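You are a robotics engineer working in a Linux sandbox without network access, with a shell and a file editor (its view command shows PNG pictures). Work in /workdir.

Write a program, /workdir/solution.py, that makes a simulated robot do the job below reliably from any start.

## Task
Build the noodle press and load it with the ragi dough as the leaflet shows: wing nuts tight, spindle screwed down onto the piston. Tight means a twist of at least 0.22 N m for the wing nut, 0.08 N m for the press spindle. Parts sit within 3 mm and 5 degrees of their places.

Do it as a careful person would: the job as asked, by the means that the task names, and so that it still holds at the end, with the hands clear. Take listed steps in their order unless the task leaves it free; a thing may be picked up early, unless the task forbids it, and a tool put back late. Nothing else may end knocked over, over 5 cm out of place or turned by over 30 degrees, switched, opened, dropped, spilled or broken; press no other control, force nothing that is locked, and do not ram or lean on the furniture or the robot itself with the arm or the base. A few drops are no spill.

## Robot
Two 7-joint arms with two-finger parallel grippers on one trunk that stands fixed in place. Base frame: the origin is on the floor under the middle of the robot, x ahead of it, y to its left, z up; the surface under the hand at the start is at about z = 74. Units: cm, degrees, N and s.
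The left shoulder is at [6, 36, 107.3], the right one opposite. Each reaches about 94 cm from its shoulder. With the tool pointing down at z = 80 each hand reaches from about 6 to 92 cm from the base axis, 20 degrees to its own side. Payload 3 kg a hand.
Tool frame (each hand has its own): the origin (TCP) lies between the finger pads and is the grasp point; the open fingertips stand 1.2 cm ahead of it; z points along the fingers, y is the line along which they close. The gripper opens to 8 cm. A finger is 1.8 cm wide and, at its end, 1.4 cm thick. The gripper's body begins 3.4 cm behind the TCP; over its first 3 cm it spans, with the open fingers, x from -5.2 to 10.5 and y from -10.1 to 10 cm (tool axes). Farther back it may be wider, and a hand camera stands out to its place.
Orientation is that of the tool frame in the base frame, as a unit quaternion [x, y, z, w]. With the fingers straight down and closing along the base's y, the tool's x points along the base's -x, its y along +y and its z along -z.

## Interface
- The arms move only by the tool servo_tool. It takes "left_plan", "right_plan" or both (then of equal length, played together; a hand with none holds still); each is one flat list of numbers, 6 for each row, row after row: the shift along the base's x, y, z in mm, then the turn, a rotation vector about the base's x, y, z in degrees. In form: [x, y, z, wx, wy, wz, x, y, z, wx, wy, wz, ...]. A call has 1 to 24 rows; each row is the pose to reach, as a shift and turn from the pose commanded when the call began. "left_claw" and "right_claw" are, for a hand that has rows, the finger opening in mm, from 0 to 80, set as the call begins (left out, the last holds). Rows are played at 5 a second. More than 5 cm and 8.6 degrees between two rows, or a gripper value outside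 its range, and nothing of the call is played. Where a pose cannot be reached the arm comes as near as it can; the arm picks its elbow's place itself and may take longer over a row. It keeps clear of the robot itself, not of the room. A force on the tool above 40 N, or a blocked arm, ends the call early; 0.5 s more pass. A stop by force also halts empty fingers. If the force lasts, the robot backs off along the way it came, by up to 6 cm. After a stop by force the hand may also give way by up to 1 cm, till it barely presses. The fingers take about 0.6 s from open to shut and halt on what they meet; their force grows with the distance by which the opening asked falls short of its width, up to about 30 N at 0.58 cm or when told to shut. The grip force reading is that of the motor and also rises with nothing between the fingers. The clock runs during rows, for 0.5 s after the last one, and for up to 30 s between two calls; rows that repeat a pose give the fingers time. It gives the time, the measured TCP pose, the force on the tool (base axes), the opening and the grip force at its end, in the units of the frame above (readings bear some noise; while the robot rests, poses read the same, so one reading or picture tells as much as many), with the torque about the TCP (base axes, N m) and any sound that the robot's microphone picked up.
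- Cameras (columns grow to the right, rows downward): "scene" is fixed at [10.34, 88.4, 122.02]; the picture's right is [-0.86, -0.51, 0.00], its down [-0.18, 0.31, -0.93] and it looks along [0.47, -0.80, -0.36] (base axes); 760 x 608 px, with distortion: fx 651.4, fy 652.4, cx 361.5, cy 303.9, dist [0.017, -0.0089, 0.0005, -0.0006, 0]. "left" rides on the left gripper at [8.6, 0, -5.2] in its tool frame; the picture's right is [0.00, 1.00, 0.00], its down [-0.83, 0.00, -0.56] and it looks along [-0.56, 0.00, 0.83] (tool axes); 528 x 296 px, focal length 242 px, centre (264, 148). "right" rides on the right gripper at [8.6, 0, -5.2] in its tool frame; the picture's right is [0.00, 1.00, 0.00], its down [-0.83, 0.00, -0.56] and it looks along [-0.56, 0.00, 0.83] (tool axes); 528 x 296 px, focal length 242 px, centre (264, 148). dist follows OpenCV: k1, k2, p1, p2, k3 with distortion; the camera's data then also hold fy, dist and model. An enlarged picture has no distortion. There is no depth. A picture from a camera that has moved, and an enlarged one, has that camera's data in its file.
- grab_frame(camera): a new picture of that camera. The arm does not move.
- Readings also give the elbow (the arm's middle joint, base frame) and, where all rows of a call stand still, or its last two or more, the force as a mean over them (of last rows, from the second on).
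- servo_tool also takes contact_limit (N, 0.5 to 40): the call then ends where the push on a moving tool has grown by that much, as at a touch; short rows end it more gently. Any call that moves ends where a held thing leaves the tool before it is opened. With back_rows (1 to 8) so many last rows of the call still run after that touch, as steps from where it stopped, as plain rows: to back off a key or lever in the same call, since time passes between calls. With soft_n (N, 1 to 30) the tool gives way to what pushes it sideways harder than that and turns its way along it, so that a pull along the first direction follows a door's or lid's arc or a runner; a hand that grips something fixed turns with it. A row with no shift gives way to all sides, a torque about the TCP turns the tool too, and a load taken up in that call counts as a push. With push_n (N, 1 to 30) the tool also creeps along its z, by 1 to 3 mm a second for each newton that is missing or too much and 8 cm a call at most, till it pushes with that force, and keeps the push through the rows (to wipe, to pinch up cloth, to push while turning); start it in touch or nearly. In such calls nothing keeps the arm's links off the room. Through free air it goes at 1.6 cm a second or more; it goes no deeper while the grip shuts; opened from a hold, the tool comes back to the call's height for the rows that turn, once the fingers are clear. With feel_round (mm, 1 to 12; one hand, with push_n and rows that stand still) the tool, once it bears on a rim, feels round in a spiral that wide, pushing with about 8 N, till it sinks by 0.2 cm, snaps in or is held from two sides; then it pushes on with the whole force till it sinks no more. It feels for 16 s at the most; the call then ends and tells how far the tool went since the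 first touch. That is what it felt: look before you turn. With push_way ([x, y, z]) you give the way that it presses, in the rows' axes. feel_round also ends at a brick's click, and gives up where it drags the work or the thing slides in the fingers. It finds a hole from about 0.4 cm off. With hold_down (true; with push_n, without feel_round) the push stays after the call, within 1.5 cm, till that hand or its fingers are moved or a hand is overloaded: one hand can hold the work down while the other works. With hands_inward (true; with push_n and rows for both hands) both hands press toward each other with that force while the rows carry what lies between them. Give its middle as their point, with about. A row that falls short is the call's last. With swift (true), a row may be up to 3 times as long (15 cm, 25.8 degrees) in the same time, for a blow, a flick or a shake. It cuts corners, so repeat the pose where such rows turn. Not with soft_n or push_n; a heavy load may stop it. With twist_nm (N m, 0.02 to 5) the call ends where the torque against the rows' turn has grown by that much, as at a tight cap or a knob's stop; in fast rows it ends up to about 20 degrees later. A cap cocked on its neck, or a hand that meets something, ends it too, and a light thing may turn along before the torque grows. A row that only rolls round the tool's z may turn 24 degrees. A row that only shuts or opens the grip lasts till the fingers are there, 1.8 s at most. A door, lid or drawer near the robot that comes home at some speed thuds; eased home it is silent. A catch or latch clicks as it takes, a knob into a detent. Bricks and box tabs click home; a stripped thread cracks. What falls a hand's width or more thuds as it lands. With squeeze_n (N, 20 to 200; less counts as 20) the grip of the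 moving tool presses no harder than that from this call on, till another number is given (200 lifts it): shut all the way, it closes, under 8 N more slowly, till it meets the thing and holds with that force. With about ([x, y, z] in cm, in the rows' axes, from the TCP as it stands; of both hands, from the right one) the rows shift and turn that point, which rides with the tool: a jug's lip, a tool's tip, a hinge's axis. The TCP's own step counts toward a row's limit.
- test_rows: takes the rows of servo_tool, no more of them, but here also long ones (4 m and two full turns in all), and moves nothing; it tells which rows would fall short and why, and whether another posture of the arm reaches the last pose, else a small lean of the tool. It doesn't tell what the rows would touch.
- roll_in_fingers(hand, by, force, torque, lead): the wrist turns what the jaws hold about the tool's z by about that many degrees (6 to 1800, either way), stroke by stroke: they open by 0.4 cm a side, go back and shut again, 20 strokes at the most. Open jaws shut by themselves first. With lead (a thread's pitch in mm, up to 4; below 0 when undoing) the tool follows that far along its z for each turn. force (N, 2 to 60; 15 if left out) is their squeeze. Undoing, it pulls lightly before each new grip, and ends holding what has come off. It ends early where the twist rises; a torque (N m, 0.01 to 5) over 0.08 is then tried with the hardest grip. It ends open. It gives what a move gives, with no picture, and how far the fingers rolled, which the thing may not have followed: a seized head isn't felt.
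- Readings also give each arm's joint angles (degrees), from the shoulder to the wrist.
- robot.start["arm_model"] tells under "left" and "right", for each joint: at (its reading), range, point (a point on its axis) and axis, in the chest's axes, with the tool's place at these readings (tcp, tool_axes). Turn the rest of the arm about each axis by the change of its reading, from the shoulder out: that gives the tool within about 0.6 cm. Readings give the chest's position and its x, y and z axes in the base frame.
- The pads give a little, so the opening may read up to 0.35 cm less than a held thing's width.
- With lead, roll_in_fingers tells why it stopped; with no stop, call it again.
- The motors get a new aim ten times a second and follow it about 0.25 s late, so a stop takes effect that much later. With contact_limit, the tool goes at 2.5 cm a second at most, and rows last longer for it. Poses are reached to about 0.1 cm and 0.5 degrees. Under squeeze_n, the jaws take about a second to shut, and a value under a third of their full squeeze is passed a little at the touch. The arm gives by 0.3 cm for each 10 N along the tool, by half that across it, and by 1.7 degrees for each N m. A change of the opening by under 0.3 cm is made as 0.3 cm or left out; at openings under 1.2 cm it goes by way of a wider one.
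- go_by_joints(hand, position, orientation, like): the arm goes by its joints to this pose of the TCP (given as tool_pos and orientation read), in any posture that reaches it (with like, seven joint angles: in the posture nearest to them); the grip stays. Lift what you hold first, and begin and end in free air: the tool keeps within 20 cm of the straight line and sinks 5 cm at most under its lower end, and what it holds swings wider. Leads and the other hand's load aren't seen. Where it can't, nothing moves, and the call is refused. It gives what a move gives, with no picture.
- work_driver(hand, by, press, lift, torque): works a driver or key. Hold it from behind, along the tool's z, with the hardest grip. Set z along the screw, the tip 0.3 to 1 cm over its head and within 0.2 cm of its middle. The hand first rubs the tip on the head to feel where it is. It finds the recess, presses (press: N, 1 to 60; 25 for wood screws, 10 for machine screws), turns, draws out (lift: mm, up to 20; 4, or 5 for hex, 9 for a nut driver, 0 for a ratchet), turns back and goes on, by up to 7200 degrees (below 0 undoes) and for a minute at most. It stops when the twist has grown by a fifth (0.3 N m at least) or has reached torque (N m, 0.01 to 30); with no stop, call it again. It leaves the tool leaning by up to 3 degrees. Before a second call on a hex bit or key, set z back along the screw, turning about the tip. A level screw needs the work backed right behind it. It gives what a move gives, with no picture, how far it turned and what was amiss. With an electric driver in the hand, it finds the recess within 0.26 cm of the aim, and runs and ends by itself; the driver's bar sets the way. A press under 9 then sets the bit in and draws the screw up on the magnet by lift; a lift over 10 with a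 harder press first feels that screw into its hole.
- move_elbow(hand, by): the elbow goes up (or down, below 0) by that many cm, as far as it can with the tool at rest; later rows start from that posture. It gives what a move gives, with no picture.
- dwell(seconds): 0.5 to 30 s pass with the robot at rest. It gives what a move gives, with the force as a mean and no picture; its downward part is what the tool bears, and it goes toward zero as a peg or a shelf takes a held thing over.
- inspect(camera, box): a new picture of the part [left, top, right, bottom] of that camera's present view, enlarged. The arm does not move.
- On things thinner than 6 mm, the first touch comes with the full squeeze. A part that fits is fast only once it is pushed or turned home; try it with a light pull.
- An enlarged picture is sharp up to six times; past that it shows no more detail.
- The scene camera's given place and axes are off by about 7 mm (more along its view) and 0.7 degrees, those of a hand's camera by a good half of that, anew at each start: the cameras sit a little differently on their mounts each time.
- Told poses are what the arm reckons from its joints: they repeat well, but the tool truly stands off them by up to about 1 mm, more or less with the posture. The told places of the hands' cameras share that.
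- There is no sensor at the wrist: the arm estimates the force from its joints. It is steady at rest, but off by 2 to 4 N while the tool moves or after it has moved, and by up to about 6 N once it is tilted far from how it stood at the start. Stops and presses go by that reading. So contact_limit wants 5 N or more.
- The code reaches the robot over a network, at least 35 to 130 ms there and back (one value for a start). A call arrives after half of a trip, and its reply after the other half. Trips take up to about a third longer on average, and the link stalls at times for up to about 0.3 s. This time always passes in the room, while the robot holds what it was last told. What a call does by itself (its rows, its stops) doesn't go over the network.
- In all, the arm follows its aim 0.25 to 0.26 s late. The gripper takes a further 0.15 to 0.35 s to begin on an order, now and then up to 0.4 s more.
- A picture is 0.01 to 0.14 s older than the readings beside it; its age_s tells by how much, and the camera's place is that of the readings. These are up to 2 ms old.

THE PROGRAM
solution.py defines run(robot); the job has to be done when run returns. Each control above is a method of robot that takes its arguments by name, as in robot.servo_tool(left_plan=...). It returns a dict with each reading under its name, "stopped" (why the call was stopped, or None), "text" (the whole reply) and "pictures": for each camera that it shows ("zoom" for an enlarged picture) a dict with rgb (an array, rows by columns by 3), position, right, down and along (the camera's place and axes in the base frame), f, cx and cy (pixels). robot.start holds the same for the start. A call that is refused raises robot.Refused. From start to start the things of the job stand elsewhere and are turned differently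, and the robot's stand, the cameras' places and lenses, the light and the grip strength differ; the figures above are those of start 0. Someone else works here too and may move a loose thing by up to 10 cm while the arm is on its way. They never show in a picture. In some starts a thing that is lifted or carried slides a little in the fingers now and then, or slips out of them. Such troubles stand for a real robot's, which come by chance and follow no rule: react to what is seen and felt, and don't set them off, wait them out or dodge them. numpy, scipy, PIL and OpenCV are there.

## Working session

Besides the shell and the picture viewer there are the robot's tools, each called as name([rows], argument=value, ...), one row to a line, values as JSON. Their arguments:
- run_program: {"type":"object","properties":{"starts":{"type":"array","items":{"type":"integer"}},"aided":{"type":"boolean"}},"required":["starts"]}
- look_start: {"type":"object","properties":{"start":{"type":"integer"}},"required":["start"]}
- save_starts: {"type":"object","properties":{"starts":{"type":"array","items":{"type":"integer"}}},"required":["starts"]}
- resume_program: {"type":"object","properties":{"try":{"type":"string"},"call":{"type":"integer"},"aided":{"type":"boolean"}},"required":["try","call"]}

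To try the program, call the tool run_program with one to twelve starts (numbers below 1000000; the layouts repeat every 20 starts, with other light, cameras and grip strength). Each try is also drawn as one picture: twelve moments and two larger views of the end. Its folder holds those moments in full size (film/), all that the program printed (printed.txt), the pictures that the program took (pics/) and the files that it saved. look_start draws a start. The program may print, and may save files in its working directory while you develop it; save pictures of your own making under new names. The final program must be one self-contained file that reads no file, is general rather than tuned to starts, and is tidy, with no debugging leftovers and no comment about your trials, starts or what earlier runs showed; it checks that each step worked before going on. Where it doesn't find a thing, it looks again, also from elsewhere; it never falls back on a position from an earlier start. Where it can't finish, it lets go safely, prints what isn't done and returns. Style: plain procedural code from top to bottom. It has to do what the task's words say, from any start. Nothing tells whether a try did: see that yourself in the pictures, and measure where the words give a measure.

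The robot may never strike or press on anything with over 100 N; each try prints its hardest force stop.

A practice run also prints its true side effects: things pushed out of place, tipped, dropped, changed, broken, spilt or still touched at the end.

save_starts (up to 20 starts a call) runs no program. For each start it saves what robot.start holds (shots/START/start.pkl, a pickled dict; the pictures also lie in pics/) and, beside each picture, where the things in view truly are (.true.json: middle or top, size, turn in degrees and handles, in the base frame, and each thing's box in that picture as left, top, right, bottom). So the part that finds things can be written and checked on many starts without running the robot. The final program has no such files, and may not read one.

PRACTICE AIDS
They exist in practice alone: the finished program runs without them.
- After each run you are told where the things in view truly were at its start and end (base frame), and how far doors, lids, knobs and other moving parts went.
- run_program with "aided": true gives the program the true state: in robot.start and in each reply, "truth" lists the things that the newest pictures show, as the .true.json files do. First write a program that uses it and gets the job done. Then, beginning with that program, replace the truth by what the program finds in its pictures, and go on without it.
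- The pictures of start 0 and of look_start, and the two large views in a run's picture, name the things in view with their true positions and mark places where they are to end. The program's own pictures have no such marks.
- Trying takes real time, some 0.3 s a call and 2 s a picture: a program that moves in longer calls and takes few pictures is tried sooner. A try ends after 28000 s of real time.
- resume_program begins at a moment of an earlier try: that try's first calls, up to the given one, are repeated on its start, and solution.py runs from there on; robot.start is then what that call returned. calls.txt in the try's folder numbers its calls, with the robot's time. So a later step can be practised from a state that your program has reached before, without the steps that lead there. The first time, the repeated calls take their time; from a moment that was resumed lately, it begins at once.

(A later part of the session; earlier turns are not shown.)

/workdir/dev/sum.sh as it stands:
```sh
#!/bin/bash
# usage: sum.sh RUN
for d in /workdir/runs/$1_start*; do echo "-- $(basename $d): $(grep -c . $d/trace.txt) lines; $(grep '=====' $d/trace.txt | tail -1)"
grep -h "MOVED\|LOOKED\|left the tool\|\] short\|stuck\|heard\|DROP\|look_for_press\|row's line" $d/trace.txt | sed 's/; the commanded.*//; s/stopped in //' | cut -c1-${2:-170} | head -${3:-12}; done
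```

```bash
cd /workdir; dev/sum.sh 032
```

```text
-- 032_start0: 233 lines; [425 609] ===== 13 wing nut
[277 413] STOP row 3 (right hand): the held thing left the tool
[339 486] stuck -1.09 p [68.32  5.43 94.4 ] rv [ 0.35 -0.12 36.11] F [-2.0, -1.0, 10.1] Tz -0.13 gap 1.78 29.9
[419 600] stuck -1.15 p [61.8   4.19 90.99] rv [  0.71   0.12 -48.41] F [-3.3, 0.8, 5.7] Tz 0.05 gap 3.22 30.2
-- 032_start3: 354 lines; [933 1398] ===== 17 end
[278 390] STOP row 1 (right hand): the held thing left the tool
-- 032_start5: 399 lines; [1008 1516] ===== 17 end
[296 412] MOVED brass piston [ 50.  -35.4  75.6] 0 was [array([ 44. , -28. ,  75.6])]
[313 437] LOOKED piston True near [ 43.97 -28.03  74.01] est [ 49.93 -35.55  75.64] 0 [([50.0, -35.4, 75.6], 0)]
[412 574] stuck -1.18 p [43.74  3.74 94.2 ] rv [-0.12 -0.47 44.05] F [-2.3, -1.5, 10.6] Tz 0.29 gap 1.7 42.5
[758 1118] short   0.80   0.41  -0.78 rv [2.07 0.03 1.98] [69.0, 48.6, -20.7, 101.6, -71.8, 27.9, -23.2]
[770 1136] LOOKED wing nut True near [ 54.58 -12.57  75.  ] est [ 53.56 -13.08  74.93] 90 [([54.0, 9.6, 90.1], 0), ([53.6, -13.1, 74.9], 90)]
-- 032_start6: 238 lines; [418 598] ===== 13 wing nut
[134 220] stuck -1.14 p [53.3  19.57 93.75] rv [  0.    -0.23 -15.29] F [-1.0, -0.6, -2.1] Tz 0.0 gap 2.25 44.8
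[268 393] STOP row 3 (right hand): the held thing left the tool
[358 510] stuck -1.12 p [43.09 25.34 94.39] rv [  0.23  -0.11 -15.51] F [0.1, -0.5, -0.7] Tz 0.13 gap 1.75 44.4
[386 552] stuck -1.13 p [43.21 13.51 94.25] rv [  0.35   0.7  -30.74] F [-0.2, -2.5, -1.0] Tz 0.08 gap 1.75 44.9
[439 631] LOOKED wing nut True near [ 50.86 -22.99  74.85] est [ 50.86 -21.8   74.84] 90 [([50.9, -21.8, 74.9], 90), ([39.9, -9.3, 74.9], 90)]
[648 938] LOOKED wing nut False near [ 50.83 -22.98  74.84] est [ 50.94 -21.89  74.84] 90 [([50.9, -21.8, 74.9], 90), ([39.9, -9.3, 74.9], 90)]
-- 032_start8: 431 lines; [1178 1787] ===== 17 end
[199 308] stuck -1.14 p [67.09  7.39 93.74] rv [ -0.12  -0.7  -31.69] F [-5.2, 0.0, 9.6] Tz 0.2 gap 2.17 33.3
[281 432] MOVED noodle die [ 68.8 -13.   74.6] 0 was [array([74.4, -6. , 74.6])]
[291 445] LOOKED die True near [74.46 -5.97 73.99] est [ 68.89 -13.04  74.63] 0 [([68.8, -13.0, 74.6], 0)]
[347 518] STOP row 3 (left hand): the held thing left the tool
[459 666] stuck -1.08 p [67.14  7.38 94.52] rv [ -0.23   0.23 -16.32] F [-3.2, 1.3, 12.4] Tz 0.28 gap 1.69 33.2
[968 1452] LOOKED wing nut True near [48.22 20.28 74.  ] est [47.55 19.66 75.03] 3 [([61.4, 17.8, 90.1], 0), ([47.5, 19.8, 75.1], 0)]
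-- 032_start9: 353 lines; [994 1473] ===== 17 end
[320 441] STOP row 3 (right hand): the held thing left the tool
```

```bash
cd /workdir && ls && ls src dev && wc -l src/*.py && tail -40 runs/032_start0/trace.txt | cut -c1-260
```

```text
build.sh
dev
lay.py
pics
runs
shots
solution.py
src
start0
truth.py
dev:
base0.py
cal1.py
cal2.npy
cal2.py
cal3.npy
cal3.py
cal4.npy
cal4.py
dbg.py
dims.py
e1.py
e2.py
e3.py
fit0.py
leaf.py
lib.py
mo.py
mos.py
names.py
r1.py
s1.py
sub.py
sum.sh
t1.py
t10.py
t11.py
t12.py
t13.py
t14.py
t2.py
t3.py
t4.py
t5.py
t6.py
t7.py
t8.py
t9.py
util.py
v1.py
v2.py
v3.py
x0.py
x1.py
x10.py
x11.py
x12.py
x13.py
x2.py
x3.py
x4.py
x5.py
x6.py
x7.py
x8.py
x9.py

src:
a_head.py
b_shapes.py
c_fit.py
d_find.py
e_move.py
f_survey.py
g_grip.py
h_steps.py
   83 src/a_head.py
  203 src/b_shapes.py
  217 src/c_fit.py
  219 src/d_find.py
  277 src/e_move.py
   92 src/f_survey.py
  167 src/g_grip.py
  518 src/h_steps.py
 1776 total
[425 609] relay wing nut right cost -0.01 lean 26 tool 13>51 width 4.1 [46.25 -6.81 76.11]
[427 615]    > test_rows right hand would fall short: row 4, 5, 6 (row 4: joint 7 at its end (1 is at the shoulder); short by 2.6 cm and 35.0 degrees; another posture of the arm reaches the last pose)
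[427 615] relay wing nut right cost 1.40 lean 90 tool 0>0 width 4.1 [46.06 -6.87 75.3 ]
[429 615]    > test_rows right hand would fall short: row 6, 7, 8 (row 6: joint 7 at its end (1 is at the shoulder); short by 4.0 cm and 61.0 degrees; another posture of the arm reaches the last pose)
[429 615] relay wing nut right cost 1.40 lean 90 tool 0>0 width 4.1 [46.08 -7.18 75.3 ]
[431 615]    > test_rows right hand would fall short: row 7, 8, 9 (row 7: joint 7 at its end (1 is at the shoulder); short by 1.0 cm and 24.0 degrees; another posture of the arm reaches the last pose)
[431 615] relay wing nut right cost 1.40 lean 90 tool 0>0 width 4.1 [53.56 21.63 75.3 ]
[433 615]    > test_rows right hand would fall short: row 6, 7, 8 (row 6: joint 7 at its end (1 is at the shoulder); short by 8.8 cm and 90.0 degrees; another posture of the arm reaches the last pose)
[433 615] relay wing nut right cost 1.40 lean 90 tool 0>0 width 4.1 [ 46.06 -33.87  75.3 ]
[435 615]    > test_rows right hand would fall short: row 6, 7, 8 (row 6: joint 7 at its end (1 is at the shoulder); short by 1.7 cm and 29.0 degrees; another posture of the arm reaches the last pose)
[435 615] relay wing nut right cost 1.40 lean 90 tool 0>0 width 4.1 [ 52.06 -35.37  75.3 ]
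[437 615]    > test_rows right hand would fall short: row 6, 7, 8 (row 6: joint 7 at its end (1 is at the shoulder); short by 1.4 cm and 29.0 degrees; another posture of the arm reaches the last pose)
[437 615] relay wing nut right cost 1.40 lean 90 tool 0>0 width 4.1 [ 64.06 -26.37  75.3 ]
[439 615]    > test_rows right hand would fall short: row 6, 7, 8 (row 6: joint 7 at its end (1 is at the shoulder); short by 1.0 cm and 44.0 degrees; another posture of the arm reaches the last pose)
[439 615] relay wing nut right cost 1.40 lean 90 tool 0>0 width 4.1 [ 61.06 -30.87  75.3 ]
[441 615]    > test_rows right hand would fall short: row 6, 7, 8 (row 6: joint 7 at its end (1 is at the shoulder); short by 1.1 cm and 38.0 degrees; another posture of the arm reaches the last pose)
[441 615] relay wing nut right cost 1.40 lean 90 tool 0>0 width 4.1 [52.04 -8.53 75.3 ]
[443 615]    > test_rows right hand would fall short: row 7, 8, 9 (row 7: joint 7 at its end (1 is at the shoulder); short by 1.2 cm and 40.0 degrees; another posture of the arm reaches the last pose)
[443 615] relay wing nut right cost 1.40 lean 90 tool 0>0 width 4.1 [ 58.06 -35.37  75.3 ]
[445 615]    > test_rows right hand would fall short: row 6, 7, 8 (row 6: joint 7 at its end (1 is at the shoulder); short by 1.3 cm and 31.0 degrees; another posture of the arm reaches the last pose)
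[445 615] relay wing nut right cost 1.40 lean 90 tool 0>0 width 4.1 [ 70.06 -26.37  75.3 ]
[447 615]    > test_rows right hand would fall short: row 6, 7, 8 (row 6: joint 7 at its end (1 is at the shoulder); short by 0.6 cm and 47.0 degrees; another posture of the arm reaches the last pose)
[447 615] relay wing nut right cost 1.40 lean 90 tool 0>0 width 4.1 [ 67.06 -30.87  75.3 ]
[449 615]    > test_rows right hand would fall short: row 6, 7, 8 (row 6: joint 7 at its end (1 is at the shoulder); short by 0.8 cm and 41.0 degrees; another posture of the arm reaches the last pose)
[449 615] relay wing nut right cost 1.40 lean 90 tool 0>0 width 4.1 [76.04 -4.03 75.3 ]
[451 615]    > test_rows right hand would fall short: row 7, 8, 9 (row 7: joint 7 at its end (1 is at the shoulder); short by 1.5 cm and 56.0 degrees; another posture of the arm reaches the last pose)
[451 615] relay wing nut right cost 1.40 lean 90 tool 0>0 width 4.1 [ 64.06 -35.37  75.3 ]
[453 615]    > test_rows right hand would fall short: row 6, 7, 8 (row 6: joint 7 at its end (1 is at the shoulder); short by 1.0 cm and 35.0 degrees; another posture of the arm reaches the last pose)
[453 615] relay wing nut right cost 1.40 lean 90 tool 0>0 width 4.1 [ 74.56 -23.37  75.3 ]
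[455 615]    > test_rows right hand would fall short: row 6, 7, 8 (row 6: joint 7 at its end (1 is at the shoulder); short by 0.5 cm and 53.0 degrees; another posture of the arm reaches the last pose)
[455 615] relay wing nut right cost 1.40 lean 90 tool 0>0 width 4.1 [52.06 15.63 75.3 ]
[457 615]    > test_rows right hand would fall short: row 6, 7, 8 (row 6: joint 7 at its end (1 is at the shoulder); short by 7.5 cm and 83.0 degrees; another posture of the arm reaches the last pose)
[457 615] relay wing nut right cost 1.40 lean 90 tool 0>0 width 4.1 [ 43.04 -26.53  75.3 ]
[459 615]    > test_rows right hand would fall short: row 7, 8, 9 (row 7: joint 7 at its end (1 is at the shoulder); short by 0.8 cm and 20.0 degrees; another posture of the arm reaches the last pose)
[459 615] relay wing nut right cost 1.40 lean 90 tool 0>0 width 4.1 [ 62.56 -20.37  75.3 ]
[461 615]    > test_rows right hand would fall short: row 6, 7, 8 (row 6: joint 7 at its end (1 is at the shoulder); short by 1.5 cm and 49.0 degrees; another posture of the arm reaches the last pose)
[461 615] relay wing nut right cost 1.40 lean 90 tool 0>0 width 4.1 [ 55.06 -30.87  75.3 ]
[463 615]    > test_rows right hand would fall short: row 6, 7, 8 (row 6: joint 7 at its end (1 is at the shoulder); short by 1.4 cm and 35.0 degrees; another posture of the arm reaches the last pose)
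[463 615] relay wing nut right cost 1.40 lean 90 tool 0>0 width 4.1 [ 73.06 -30.87  75.3 ]
[465 615]    > test_rows right hand would fall short: row 6, 7, 8 (row 6: joint 7 at its end (1 is at the shoulder); short by 0.4 cm and 46.0 degrees; another posture of the arm reaches the last pose)
```

```bash
cd /workdir && cat src/h_steps.py
```

```text
# ---------------------------------------------------------------- finding parts again

def close_up(hand, kind, pose):
    return photograph(hand, middle_of(kind, pose), 2 * SHAPES[kind]["radius"] + 2)


def views_of(point, away, angles):
    """Pictures of a point from these (yaw, slant) angles, each by a hand that gets there, the working one first."""
    for yaw, slant in angles:
        for hand in sorted(HANDS, key=lambda hand: hand != state["working"]):
            pose = viewpoint(point, away, heading(point - SHOULDERS[hand]) + yaw, slant)
            if reachable(hand, pose) and clearance(hand, pose, HAND_BODY + fingers(8), cloud_of(state["things"])) > 1.5:
                travel(hand, pose, opening=8)
                yield photograph(hand, point, 0.85 * away)
                break


def spot(thing, pictures, limits):
    """The likeliest pose of a part in pictures, with the share of its edges that were matched."""
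    kind, best = thing["kind"], (0.0, None)
    others = [other for other in others_than(thing) if other["kind"] != HOLDERS.get(kind)]
    for search in (find, find_leaning):
        if best[0] < 0.7 and (search is find or len(pictures) < 8):
            found = [(share, pose) for share, pose in search(pictures, kind, others, limits)
                     if outside(pose[:2, 3]) < 14 and sum(not differs(pose, old, 0.6, 20) for old in thing["missed"]) < 2]
            for share, pose in found[:3]: trace('spot',search.__name__,kind,middle_of(kind,pose),'lean %.0f'%lean(pose),'%.2f'%share) #D
            best = max([best, *found], key=first)
    return best


def look_round(thing, place):
    """Looks for a part round a level place, from several sides. Gives its likeliest pose, with the share matched."""
    point = np.r_[place, state["table"]]
    pictures = list(views_of(point, 38, ((0, 12), (50, 30), (-50, 30), (0, 38))))
    return spot(thing, pictures, (place[0] - 15, place[0] + 15, place[1] - 17, place[1] + 17))


def look_for(thing):
    """Finds a part that isn't where it was: near there first, then all over the table. Says whether it did."""
    kind = thing["kind"]
    best = look_round(thing, thing["pose"][:2, 3])
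    for offset in (0, 12, -12):
        if best[0] > 0.62:
            break
        share, pose = spot(thing, survey(offset), WORK_AREA)
        places = [pose[:2, 3]] if share > 0.3 else []
        for place in places + [the("base")["pose"][:2, 3]] * (offset == 0):
            if best[0] <= 0.62:
                best = max(best, look_round(thing, place), key=first)
    share, pose = best
    if share < 0.45:
        return False
    thing["pose"] = reversed_pose(kind, pose) if kind in REVERSIBLE and pose[2, 2] < -0.5 else pose
    if kind in HOLDERS and lean(pose) < 5 and abs(pose[2, 3] - state["table"] - RESTS[kind][0][0][2, 3]) < 0.25:
        the(HOLDERS[kind])["pose"] = shift(*pose[:2, 3], state["table"])
    return True


def sight(hand, thing, reach):
    """Fits a loose part anew from where the hand is. Says whether it was there."""
    kind, known = thing["kind"], thing["pose"]
    picture = close_up(hand, kind, known)
    starts = [known, slid([picture], SHAPES[kind], known, reach)]
    pose, share = max((refined([picture], kind, start, others_than(thing), 0.25) for start in starts), key=share_of)
    trace('sight',kind,desc(inverse(known)@pose),'%.2f'%share); overlay(picture,[(SHAPES[kind],pose)],'sight '+kind) #D
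    if share < 0.6 or not has_colour(picture, kind, pose):
        thing["missed"].append(known)
        return False
    if kind not in SYMMETRY:
        pose = shift(*pose[:3, 3] - known[:3, 3]) @ aligned(known, pose[:3, 2] if lean(known) > 30 else known[:3, 2])
    ray = middle_of(kind, pose) - camera(picture)[:3, 3]
    thing["pose"] = shift(*ray * (middle_of(kind, known) - middle_of(kind, pose))[2] / ray[2]) @ pose
    return True


# ---------------------------------------------------------------- carrying parts

def let_go(hand, opening, rise):
    set_fingers(hand, opening)
    state["held"] = None
    move(hand, shift(z=rise) @ aim(hand), step=2)


def sight_held(hand):
    """Fits the held part to a new picture, as it may have slid or turned. Gives its pose and the share matched."""
    kind, grip, frame = state["held"]["kind"], state["grip"], tool(hand)
    picture = close_up(hand, kind, frame @ grip)
    form, freedom = SHAPES[kind], np.array([0.02, 0.1, 0.2, 2, 2, 2])
    if kind == "dough":
        form, freedom = PINCHED_DOUGH, freedom * [1, 0.3, 1, 0.1, 0.1, 0.1]
        grip = shift(*grip[:3, 3]) @ aligned(turn(x=180), grip[:3, 2])
    pose, share = fit([picture], form, frame @ grip, freedom, 0.4, frame, standing())
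    if share < 0.8:
        slides = np.arange(0, 1.5, 0.1)[:, None] * (frame[:3, :3] @ unit(-frame[2, :3] * [1, 0, 1]))
        spins = range(-20, 21, 2) if kind in SYMMETRY else [0]
        starts = [best_shift([picture], form, frame @ turn(y=pivot) @ grip @ turn(z=spin), slides, 0.1)
                  for pivot in (0, -5, 5, -11, 11) for spin in spins]
        for start, _ in sorted(starts, key=share_of)[-4:]:
            other, more = fit([picture], form, start, freedom * [2, 1, 1, 2, 2, 2], 0.3, frame, standing())
            more -= 0.05 + 0.08 * np.linalg.norm(middle_of(kind, other) - middle_of(kind, frame @ grip))
            if more > share:
                pose, share = other, more
    trace('held',kind,desc(inverse(frame)@pose@inverse(grip)),'%.2f'%share,'gap',gap(hand),true_error(kind,pose,frame)); overlay(picture,[(form,pose)],'held '+kind) #D
    return pose, share if kind != "dough" or has_colour(picture, kind, pose) else 0.0


def still_held(hand):
    """Looks how the part now sits in the fingers. Says whether it is still there; if not, the hand draws back."""
    thing = state["held"]
    pose, share = sight_held(hand) if gap(hand) > 0.15 else (None, 0.0)
    if pose is None or thing["kind"] == "dough" and share < 0.5:
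        thing["pose"] = shift(*middle_of(thing["kind"], tool(hand) @ state["grip"])[:2] - thing["pose"][:2, 3]) @ thing["pose"]
        let_go(hand, gap(hand) + 1, 4)
        return False
    state["grip"] = inverse(tool(hand)) @ pose
    return True


def pinch(hand, width):
    """Closes on something soft in short steps, and no farther than it takes to feel it."""
    for opening in width - np.array([0.28, 0.33, 0.38]):
        for more in (0.7, 0.34, 0):
            set_fingers(hand, opening + more)
        squeezes = [command("dwell", seconds=0.5)[hand + "_finger_force"] for _ in range(4)]
        trace('pinch',opening,gap(hand),squeezes) #D
        if np.mean(squeezes) > 0.6:
            break


def pick(hand, thing, start, width):
    """Takes a part with the tool at this pose and lifts it. Says whether it did."""
    grip = inverse(start) @ thing["pose"]
    travel(hand, shift(z=7) @ start, opening=width + PLAY)
    if not sight(hand, thing, 0.9):
        return False
    move(hand, shift(z=2.5) @ thing["pose"] @ inverse(grip), step=2, contact_limit=12)
    if not sight(hand, thing, 0.3):
        return False
    lower(hand, thing["pose"] @ inverse(grip), 0.5, (8, 12))
    if differs(tool(hand), thing["pose"] @ inverse(grip), 0.3, 3):
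        trace('short',desc(grip@inverse(thing["pose"])@tool(hand)),state['reading'][hand+'_joint angles']) #D
        state["beyond"].append((hand, start))
        return False
    state.update(held=thing, grip=inverse(tool(hand)) @ thing["pose"], width=width)
    if thing["kind"] == "dough":
        pinch(hand, width)
    else:
        set_fingers(hand, 0)
    show(hand,'gripped') #D
    if not still_held(hand):
        return False
    move(hand, shift(z=3) @ aim(hand), step=1.5)
    return still_held(hand)


def carry(hand, target):
    """Takes the held part to where the tool is at the target. Says whether it is still in the fingers."""
    for _ in range(3):
        stopped = travel(hand, target, load=apply(state["grip"], CLOUDS[state["held"]["kind"]]))
        if stopped:
            set_fingers(hand, None)
        if not still_held(hand):
            return False
        if not stopped:
            break
    return True


def lined_up(seat, end):
    """The tool pose, turned much as the end pose is, that has the held part at a seat."""
    kind, grip = state["held"]["kind"], state["grip"]
    if kind in SYMMETRY:
        poses = alike(kind, seat)
    else:
        poses = [shift(*seat[:3, 3] - (end @ grip)[:3, 3]) @ aligned(end @ grip, seat[:3, 2])]
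    return min((pose @ inverse(grip) for pose in poses), key=lambda pose: np.linalg.norm(rotation_vector(inverse(end) @ pose)))


def lower(hand, target, step, limits):
    """Lowers the tool to a pose, trying again more firmly after a stop. Says whether it came within 0.3 cm."""
    for limit in limits:
        if not move(hand, target, step=step, contact_limit=limit):
            break
    return tool(hand)[2, 3] < target[2, 3] + 0.3


def wiggle(hand, goal):
    """Bears lightly on what stopped the held part and feels round the goal's axis for the way down."""
    level = tool(hand)[2, 3]
    centre = shift(z=level - 0.25 - goal[2, 3]) @ goal
    for radius in (0.06, 0.12, 0.2):
        play(hand, [shift(*point) @ centre for point in circle(radius)[::2]] + [centre])
        show(hand,'wiggle %.2f %.2f'%(radius,tool(hand)[2,3]-level)) #D
        if tool(hand)[2, 3] < level - 0.17:
            break


def thread_down(hand, bottom, entry):
    """Lowers the held part through an opening that it meets with the tool at this height. Says whether it went in."""
    inside = raised(bottom, entry - 1.6 - state["table"])
    for attempt in range(3):
        if attempt:
            show(hand,'stuck %.2f'%(tool(hand)[2,3]-entry)) #D
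            wiggle(hand, bottom)
        if lower(hand, inside, 0.2, (8, 11)) and lower(hand, bottom, 0.6, (10, 14)):
            show(hand,'down %.2f'%(tool(hand)[2,3]-bottom[2,3])) #D
            return True
    return False


def into_block(hand, end):
    """Stands the held spindle in its block, with the tool turned much as the end pose is. Says whether it did."""
    block, planned = the("block"), end @ state["grip"]
    depth = 2 * SHAPES["block"]["middle"][2] - SOCKET
    for _ in range(3):
        if not carry(hand, shift(z=depth + 1.5) @ lined_up(planned, end)):
            return False
        picture = close_up(hand, "block", block["pose"])
        block["pose"], _ = fit([picture], SHAPES["block"], block["pose"], [0.4, 0.4, 0.03, 0.03, 0.03, 0.03], 0.5,
                               blockers=[(SHAPES["spindle"], tool(hand) @ state["grip"])])
        trace('block',desc(block['pose']),_); overlay(picture,[(SHAPES['block'],block['pose'])],'block') #D
        planned = shift(*(block["pose"] - planned)[:2, 3]) @ planned
        goal = lined_up(planned, end)
        move(hand, shift(z=depth + 0.4) @ goal)
        if thread_down(hand, shift(z=0.1) @ goal, goal[2, 3] + depth):
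            return True
    return False


def onto_table(hand, end):
    """Lowers the held part till it stands on the table, much as the end pose has it. Says whether it did."""
    planned = end @ state["grip"]
    if not carry(hand, shift(z=3) @ end):
        return False
    goal = lined_up(planned, end)
    move(hand, shift(z=0.6) @ goal, step=1.5, contact_limit=10)
    if state["held"]["kind"] == "dough":
        return lower(hand, goal, 0.3, (6,))
    for limit in (6, 9):
        move(hand, shift(z=-0.7) @ goal, step=0.15, contact_limit=limit)
        if tool(hand)[2, 3] < goal[2, 3] + 0.15:
            break
    show(hand,'put %.2f'%(tool(hand)[2,3]-goal[2,3])) #D
    return True


def set_down(hand, end):
    """Sets the held part down, much as the end pose has it, and lets it go. Says whether it did."""
    thing = state["held"]
    kind, upright = thing["kind"], lean(end @ state["grip"]) < 45
    if not (into_block if kind == "spindle" and upright else onto_table)(hand, end):
        return False
    pose = tool(hand) @ state["grip"]
    pose = stood(pose) if upright else pose
    thing["pose"] = rested(kind, pose, middle_of(kind, pose)[:2])
    let_go(hand, state["width"] + PLAY, 4)
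    return True


def put_back(hand):
    """Frees a hand of the part that it still holds."""
    for _ in range(6):
        if state["held"]:
            lie = tool(hand) @ state["grip"]
            end = resting_place(hand, state["held"], state["grip"], stood(lie, 0 if lean(lie) < 45 else 90), state["width"])
            if end is not None and confirmed(hand, end):
                set_down(hand, end)


# ---------------------------------------------------------------- putting parts into the press

def standing():
    """The shapes and poses of the press as far as it is built, as they hide what is behind them."""
    return [(BARREL_WALL if thing["kind"] == "barrel" else SHAPES[thing["kind"]], thing["pose"])
            for thing in state["things"] if "place" in thing]


def note_press(pose):
    """Takes the base, and all that is built on it, to stand at this pose."""
    level = shift(*pose[:2, 3], the("base")["pose"][2, 3]) @ turn(z=heading(pose[:3, 0]))
    for thing in state["things"]:
        if "place" in thing:
            thing["pose"] = level @ thing["place"]


def sight_press(hand, point):
    """Fits the base anew from where the hand is, most closely round a point. Gives its pose, or None if it has moved."""
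    known, load = the("base")["pose"], (SHAPES[state["held"]["kind"]], tool(hand) @ state["grip"])
    pictures = [photograph(hand), photograph(hand, point, 8)]
    pose, share = fit(pictures, SHAPES["base"], known, [0.15, 0.15, 0.04, 0.03, 0.03, 0.5], 0.25,
                      blockers=[load, *standing()[1:]])
    trace('press',desc(inverse(known)@pose),'%.2f'%share) #D
    overlay(pictures[1],[(SHAPES['base'],pose),load],'press',standing()[1:]) #D
    if share < 0.4:
        return None
    note_press(pose)
    return pose


def look_for_press():
    """Finds the base again after it may have been moved."""
    known = the("base")["pose"]
    pictures = list(views_of(known[:3, 3] + [0, 0, 6], 44, ((0, 30), (45, 35), (-45, 35))))
    starts = [sight_base(picture, slid([picture], DISC, known, 12), 1.5, 60)[0] for picture in pictures]
    pose, share = max((fit(pictures, SHAPES["base"], start, [1, 1, 1, 0.1, 0.1, 3], 0.4)
                       for start in [known, *starts]), key=share_of)
    trace('look_for_press',desc(inverse(known)@pose),'%.2f'%share) #D
    note_press(pose)


def line_up(hand, place, end):
    """Brings the held part just over its place. Gives the tool pose that seats it, or None."""
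    base, rise = the("base")["pose"], ENTRY[state["held"]["kind"]] - place[2, 3]
    if not carry(hand, shift(z=rise + 1.5) @ lined_up(base @ place, end)):
        return None
    base = sight_press(hand, apply(base @ place, [0, 0, rise]))
    if base is None:
        return None
    goal = lined_up(base @ place, end)
    move(hand, shift(z=rise + 0.4) @ goal)
    trace('err',(tool(hand)-goal)[:3,3]-[0,0,rise],rotation_vector(tool(hand)@inverse(goal))) #D
    return goal


def insert(hand, place, end):
    """Lowers the held part into its place and lets it go. Says whether it did."""
    kind = state["held"]["kind"]
    for _ in range(3):
        goal = line_up(hand, place, end)
        if goal is None:
            return False
        if thread_down(hand, raised(shift(z=0.05) @ goal, LOWEST.get(kind, 0)), goal[2, 3] + ENTRY[kind] - place[2, 3]):
            let_go(hand, state["width"] + 1, state["table"] + ROD_TOP + 5 - tool(hand)[2, 3])
            return True
    return False


# ---------------------------------------------------------------- screwing parts in

# For threaded parts: the pitch, the twist to reach in N m, and how wide and how high the fingers
# go to get past the handle.
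THREADS = {"wing nut": (0.125, 0.45, 5.4, 0.0), "spindle": (0.5, 0.3, 3.8, 2.2)}


def twist(hand):
    return state["reading"][hand + "_wrist_torque"][2]


def roll(hand, angle, sink, step, **options):
    """Turns the tool clockwise about its own axis while it sinks. Gives why it was stopped, or None."""
    start, count = aim(hand), int(np.ceil(abs(angle) / step))
    poses = [shift(z=-sink * t) @ start @ turn(z=angle * t) for t in np.arange(1, count + 1) / count]
    return play(hand, poses, **options)


def start_thread(hand, place):
    """Turns the held part onto its thread until it holds against a light pull. Says whether it did."""
    kind = state["held"]["kind"]
    grip = grips(kind)[0][0]
    place = place @ turn(z=120 - wrist_turn(hand, the("base")["pose"] @ place @ grip))
    for _ in range(4):
        goal = line_up(hand, place, the("base")["pose"] @ place @ grip)
        if goal is None:
            return False
        entry = shift(z=ENTRY[kind] - place[2, 3]) @ goal
        lower(hand, shift(z=-0.4) @ entry, 0.1, (6, 8))
        show(hand,'touch %.2f'%(tool(hand)[2,3]-entry[2,3])) #D
        move(hand, shift(z=tool(hand)[2, 3] - 0.06 - goal[2, 3]) @ goal)
        for _ in range(2):
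            roll(hand, 120, THREADS[kind][0] / 3, 8, twist_nm=0.6)
            show(hand,'turned %.2f'%(tool(hand)[2,3]-entry[2,3])) #D
        turned, level = aim(hand), tool(hand)[2, 3]
        move(hand, shift(z=level + 0.4 - turned[2, 3]) @ turned, step=0.1)
        show(hand,'pull %.2f'%(tool(hand)[2,3]-level)) #D
        if tool(hand)[2, 3] < level + 0.27 and force(hand)[2] < -3:
            move(hand, turned)
            return True
    return False


def grip_anew(hand, kind, axis):
    """Lets go, turns back by half a turn and grips again. Gives the twist that the open hand reads."""
    opening, lift = THREADS[kind][2:]
    set_fingers(hand, opening)
    play(hand, [pointing_down((*axis, aim(hand)[2, 3] + lift), heading(aim(hand)[:3, 1]) - 90)])
    roll(hand, -180, 0, 22.5)
    play(hand, [shift(z=-lift) @ aim(hand)] * 2)
    idle = twist(hand)
    set_fingers(hand, 0)
    return idle


def tighten(hand, wanted):
    """Turns on in small steps until the twist reads this much three times over. Says whether it did."""
    for _ in range(40):
        readings = [command("dwell", seconds=0.5)[hand + "_wrist_torque"][2] for _ in range(3)]
        trace('tighten',readings,'wanted %.2f yaw %.0f'%(wanted,wrist_turn(hand,aim(hand)))) #D
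        if min(readings) > wanted:
            return True
        if wrist_turn(hand, aim(hand)) < -120:
            break
        roll(hand, 2.5, 0, 4)
    return False


def screw_in(hand, place):
    """Screws the held part down until it is tight and lets it go. Says whether it did."""
    kind = state["held"]["kind"]
    pitch, wanted, opening, _ = THREADS[kind]
    if not start_thread(hand, place):
        return False
    lowest = (the("base")["pose"] @ place @ grips(kind)[0][0])[2, 3] - 0.1
    axis, idle, tight = tool(hand)[:2, 3], 0.0, False
    for _ in range(int(3 * (ENTRY[kind] - place[2, 3]) / pitch) + 4):
        if wrist_turn(hand, aim(hand)) < -60:
            idle = grip_anew(hand, kind, axis)
        before, angle, left = tool(hand)[:2, 3], wrist_turn(hand, aim(hand)) + 90, aim(hand)[2, 3] - lowest
        stopped = roll(hand, angle, min(pitch * angle / 360, left), 15 if left > 2 * pitch else 9, twist_nm=wanted + 0.1)
        show(hand,'stroke left %.2f/%.2f j7 %.0f'%(aim(hand)[2,3]-lowest,tool(hand)[2,3]-lowest,state['reading'][hand+'_joint angles'][6])) #D
        axis = (before + tool(hand)[:2, 3]) / 2
        tight = bool(stopped) and tighten(hand, idle + wanted)
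        if tight:
            break
    let_go(hand, opening, 5)
    return tight


# ---------------------------------------------------------------- the job

def seated(hand, kind, place):
    """Whether a part of this kind is seen to sit in its place."""
    seat = the("base")["pose"] @ place
    around = [(POSTS, the("base")["pose"]), *(item for item in standing()[1:] if item[0] is BARREL_WALL or kind not in FILLING)]
    for picture in chain([close_up(hand, kind, seat)], views_of(middle_of(kind, seat), 26, ((0, 3), (50, 25), (-50, 25)))):
        if kind in THREADS:
            seat = max((best_shift([picture], SHAPES[kind], seat @ turn(z=yaw), np.zeros((1, 3)), 0.15)
                        for yaw in range(0, 180, 3)), key=share_of)[0]
        pose, share = fit([picture], SHAPES[kind], seat, [0.15, 0.15, 0.1, 1, 1, 3], 0.35, blockers=around)
        trace('seated',kind,desc(inverse(seat)@pose),'%.2f'%share); overlay(picture,[(SHAPES[kind],pose)],'seated '+kind,around) #D
        if share > 0.6 and not differs(pose, seat, 0.45, 5):
            return True
    return False


def possible_moves(kind, seat):
    """Loose parts of a kind, each with a way to take it and whether that way ends at the seat. The best come first."""
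    loose = [thing for thing in state["things"] if thing["kind"] == kind and "place" not in thing]
    loose.sort(key=lambda thing: -distance(thing["pose"], seat))
    for thing in loose:
        if thing["pose"][2, 2] > 0.985:
            yield thing, route(thing, seat), True
    for thing in loose:
        yield thing, relay(thing, seat), False


def next_move(kind, seat):
    """The best of the possible moves that the arm can really make, or None."""
    for _ in range(20):
        best = next((item for item in possible_moves(kind, seat) if item[1]), None)
        if best is None or confirmed(*best[1][:3]):
            return best
    return None


def install(kind, place):
    """Gets one part of this kind into its place in the press. Says whether it did."""
    for _ in range(12):
        seat = the("base")["pose"] @ place
        best = next_move(kind, seat)
        if best is None:
            return False
        thing, (hand, start, end, width), direct = best
        picked = pick(hand, thing, start, width)
        if picked and not direct and set_down(hand, end):
            continue
        if picked and direct:
            done = screw_in(hand, place) if kind in THREADS else insert(hand, place, end)
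            fell_in = not state["held"] and kind not in THREADS and distance(thing["pose"], seat) < 3
            if (done or fell_in) and seated(hand, kind, place):
                thing.update(pose=the("base")["pose"] @ place, place=place)
                return True
            if done:
                thing["pose"] = seat
        if state["held"]:
            put_back(hand)
            if state["held"]:
                return False
            look_for_press()
        if not look_for(thing):
            return False
    return False


def withdraw():
    """Sets down what is still held and takes both hands clear."""
    if state["held"]:
        put_back(state["working"])
    if state["held"]:
        lower(state["working"], shift(z=-ROD_TOP) @ aim(state["working"]), 0.6, (6,))
        let_go(state["working"], state["width"] + PLAY, 5)
    for hand in HANDS:
        park(hand)


def run(robot):
    state.update(robot=robot, reading=robot.start, lens=robot.start["pictures"], table=74.0, things=[], aim={}, beyond=[],
                 working=None, held=None, mount={hand: np.eye(4) for hand in HANDS})
    left = list(STEPS)
    try:
        if get_to_know():
            save('known') #D
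            while left and install(*left[0]):
                left.pop(0)
                save('s%02d'%(16-len(left))); trace('=====',17-len(left),left[0][0] if left else 'end') #D
    except robot.Refused as refusal:
        print("The robot refused a call:", refusal)
    withdraw()
    print("Not done: " + ", ".join(kind for kind, _ in left) if left else "The press is built and loaded.")
```

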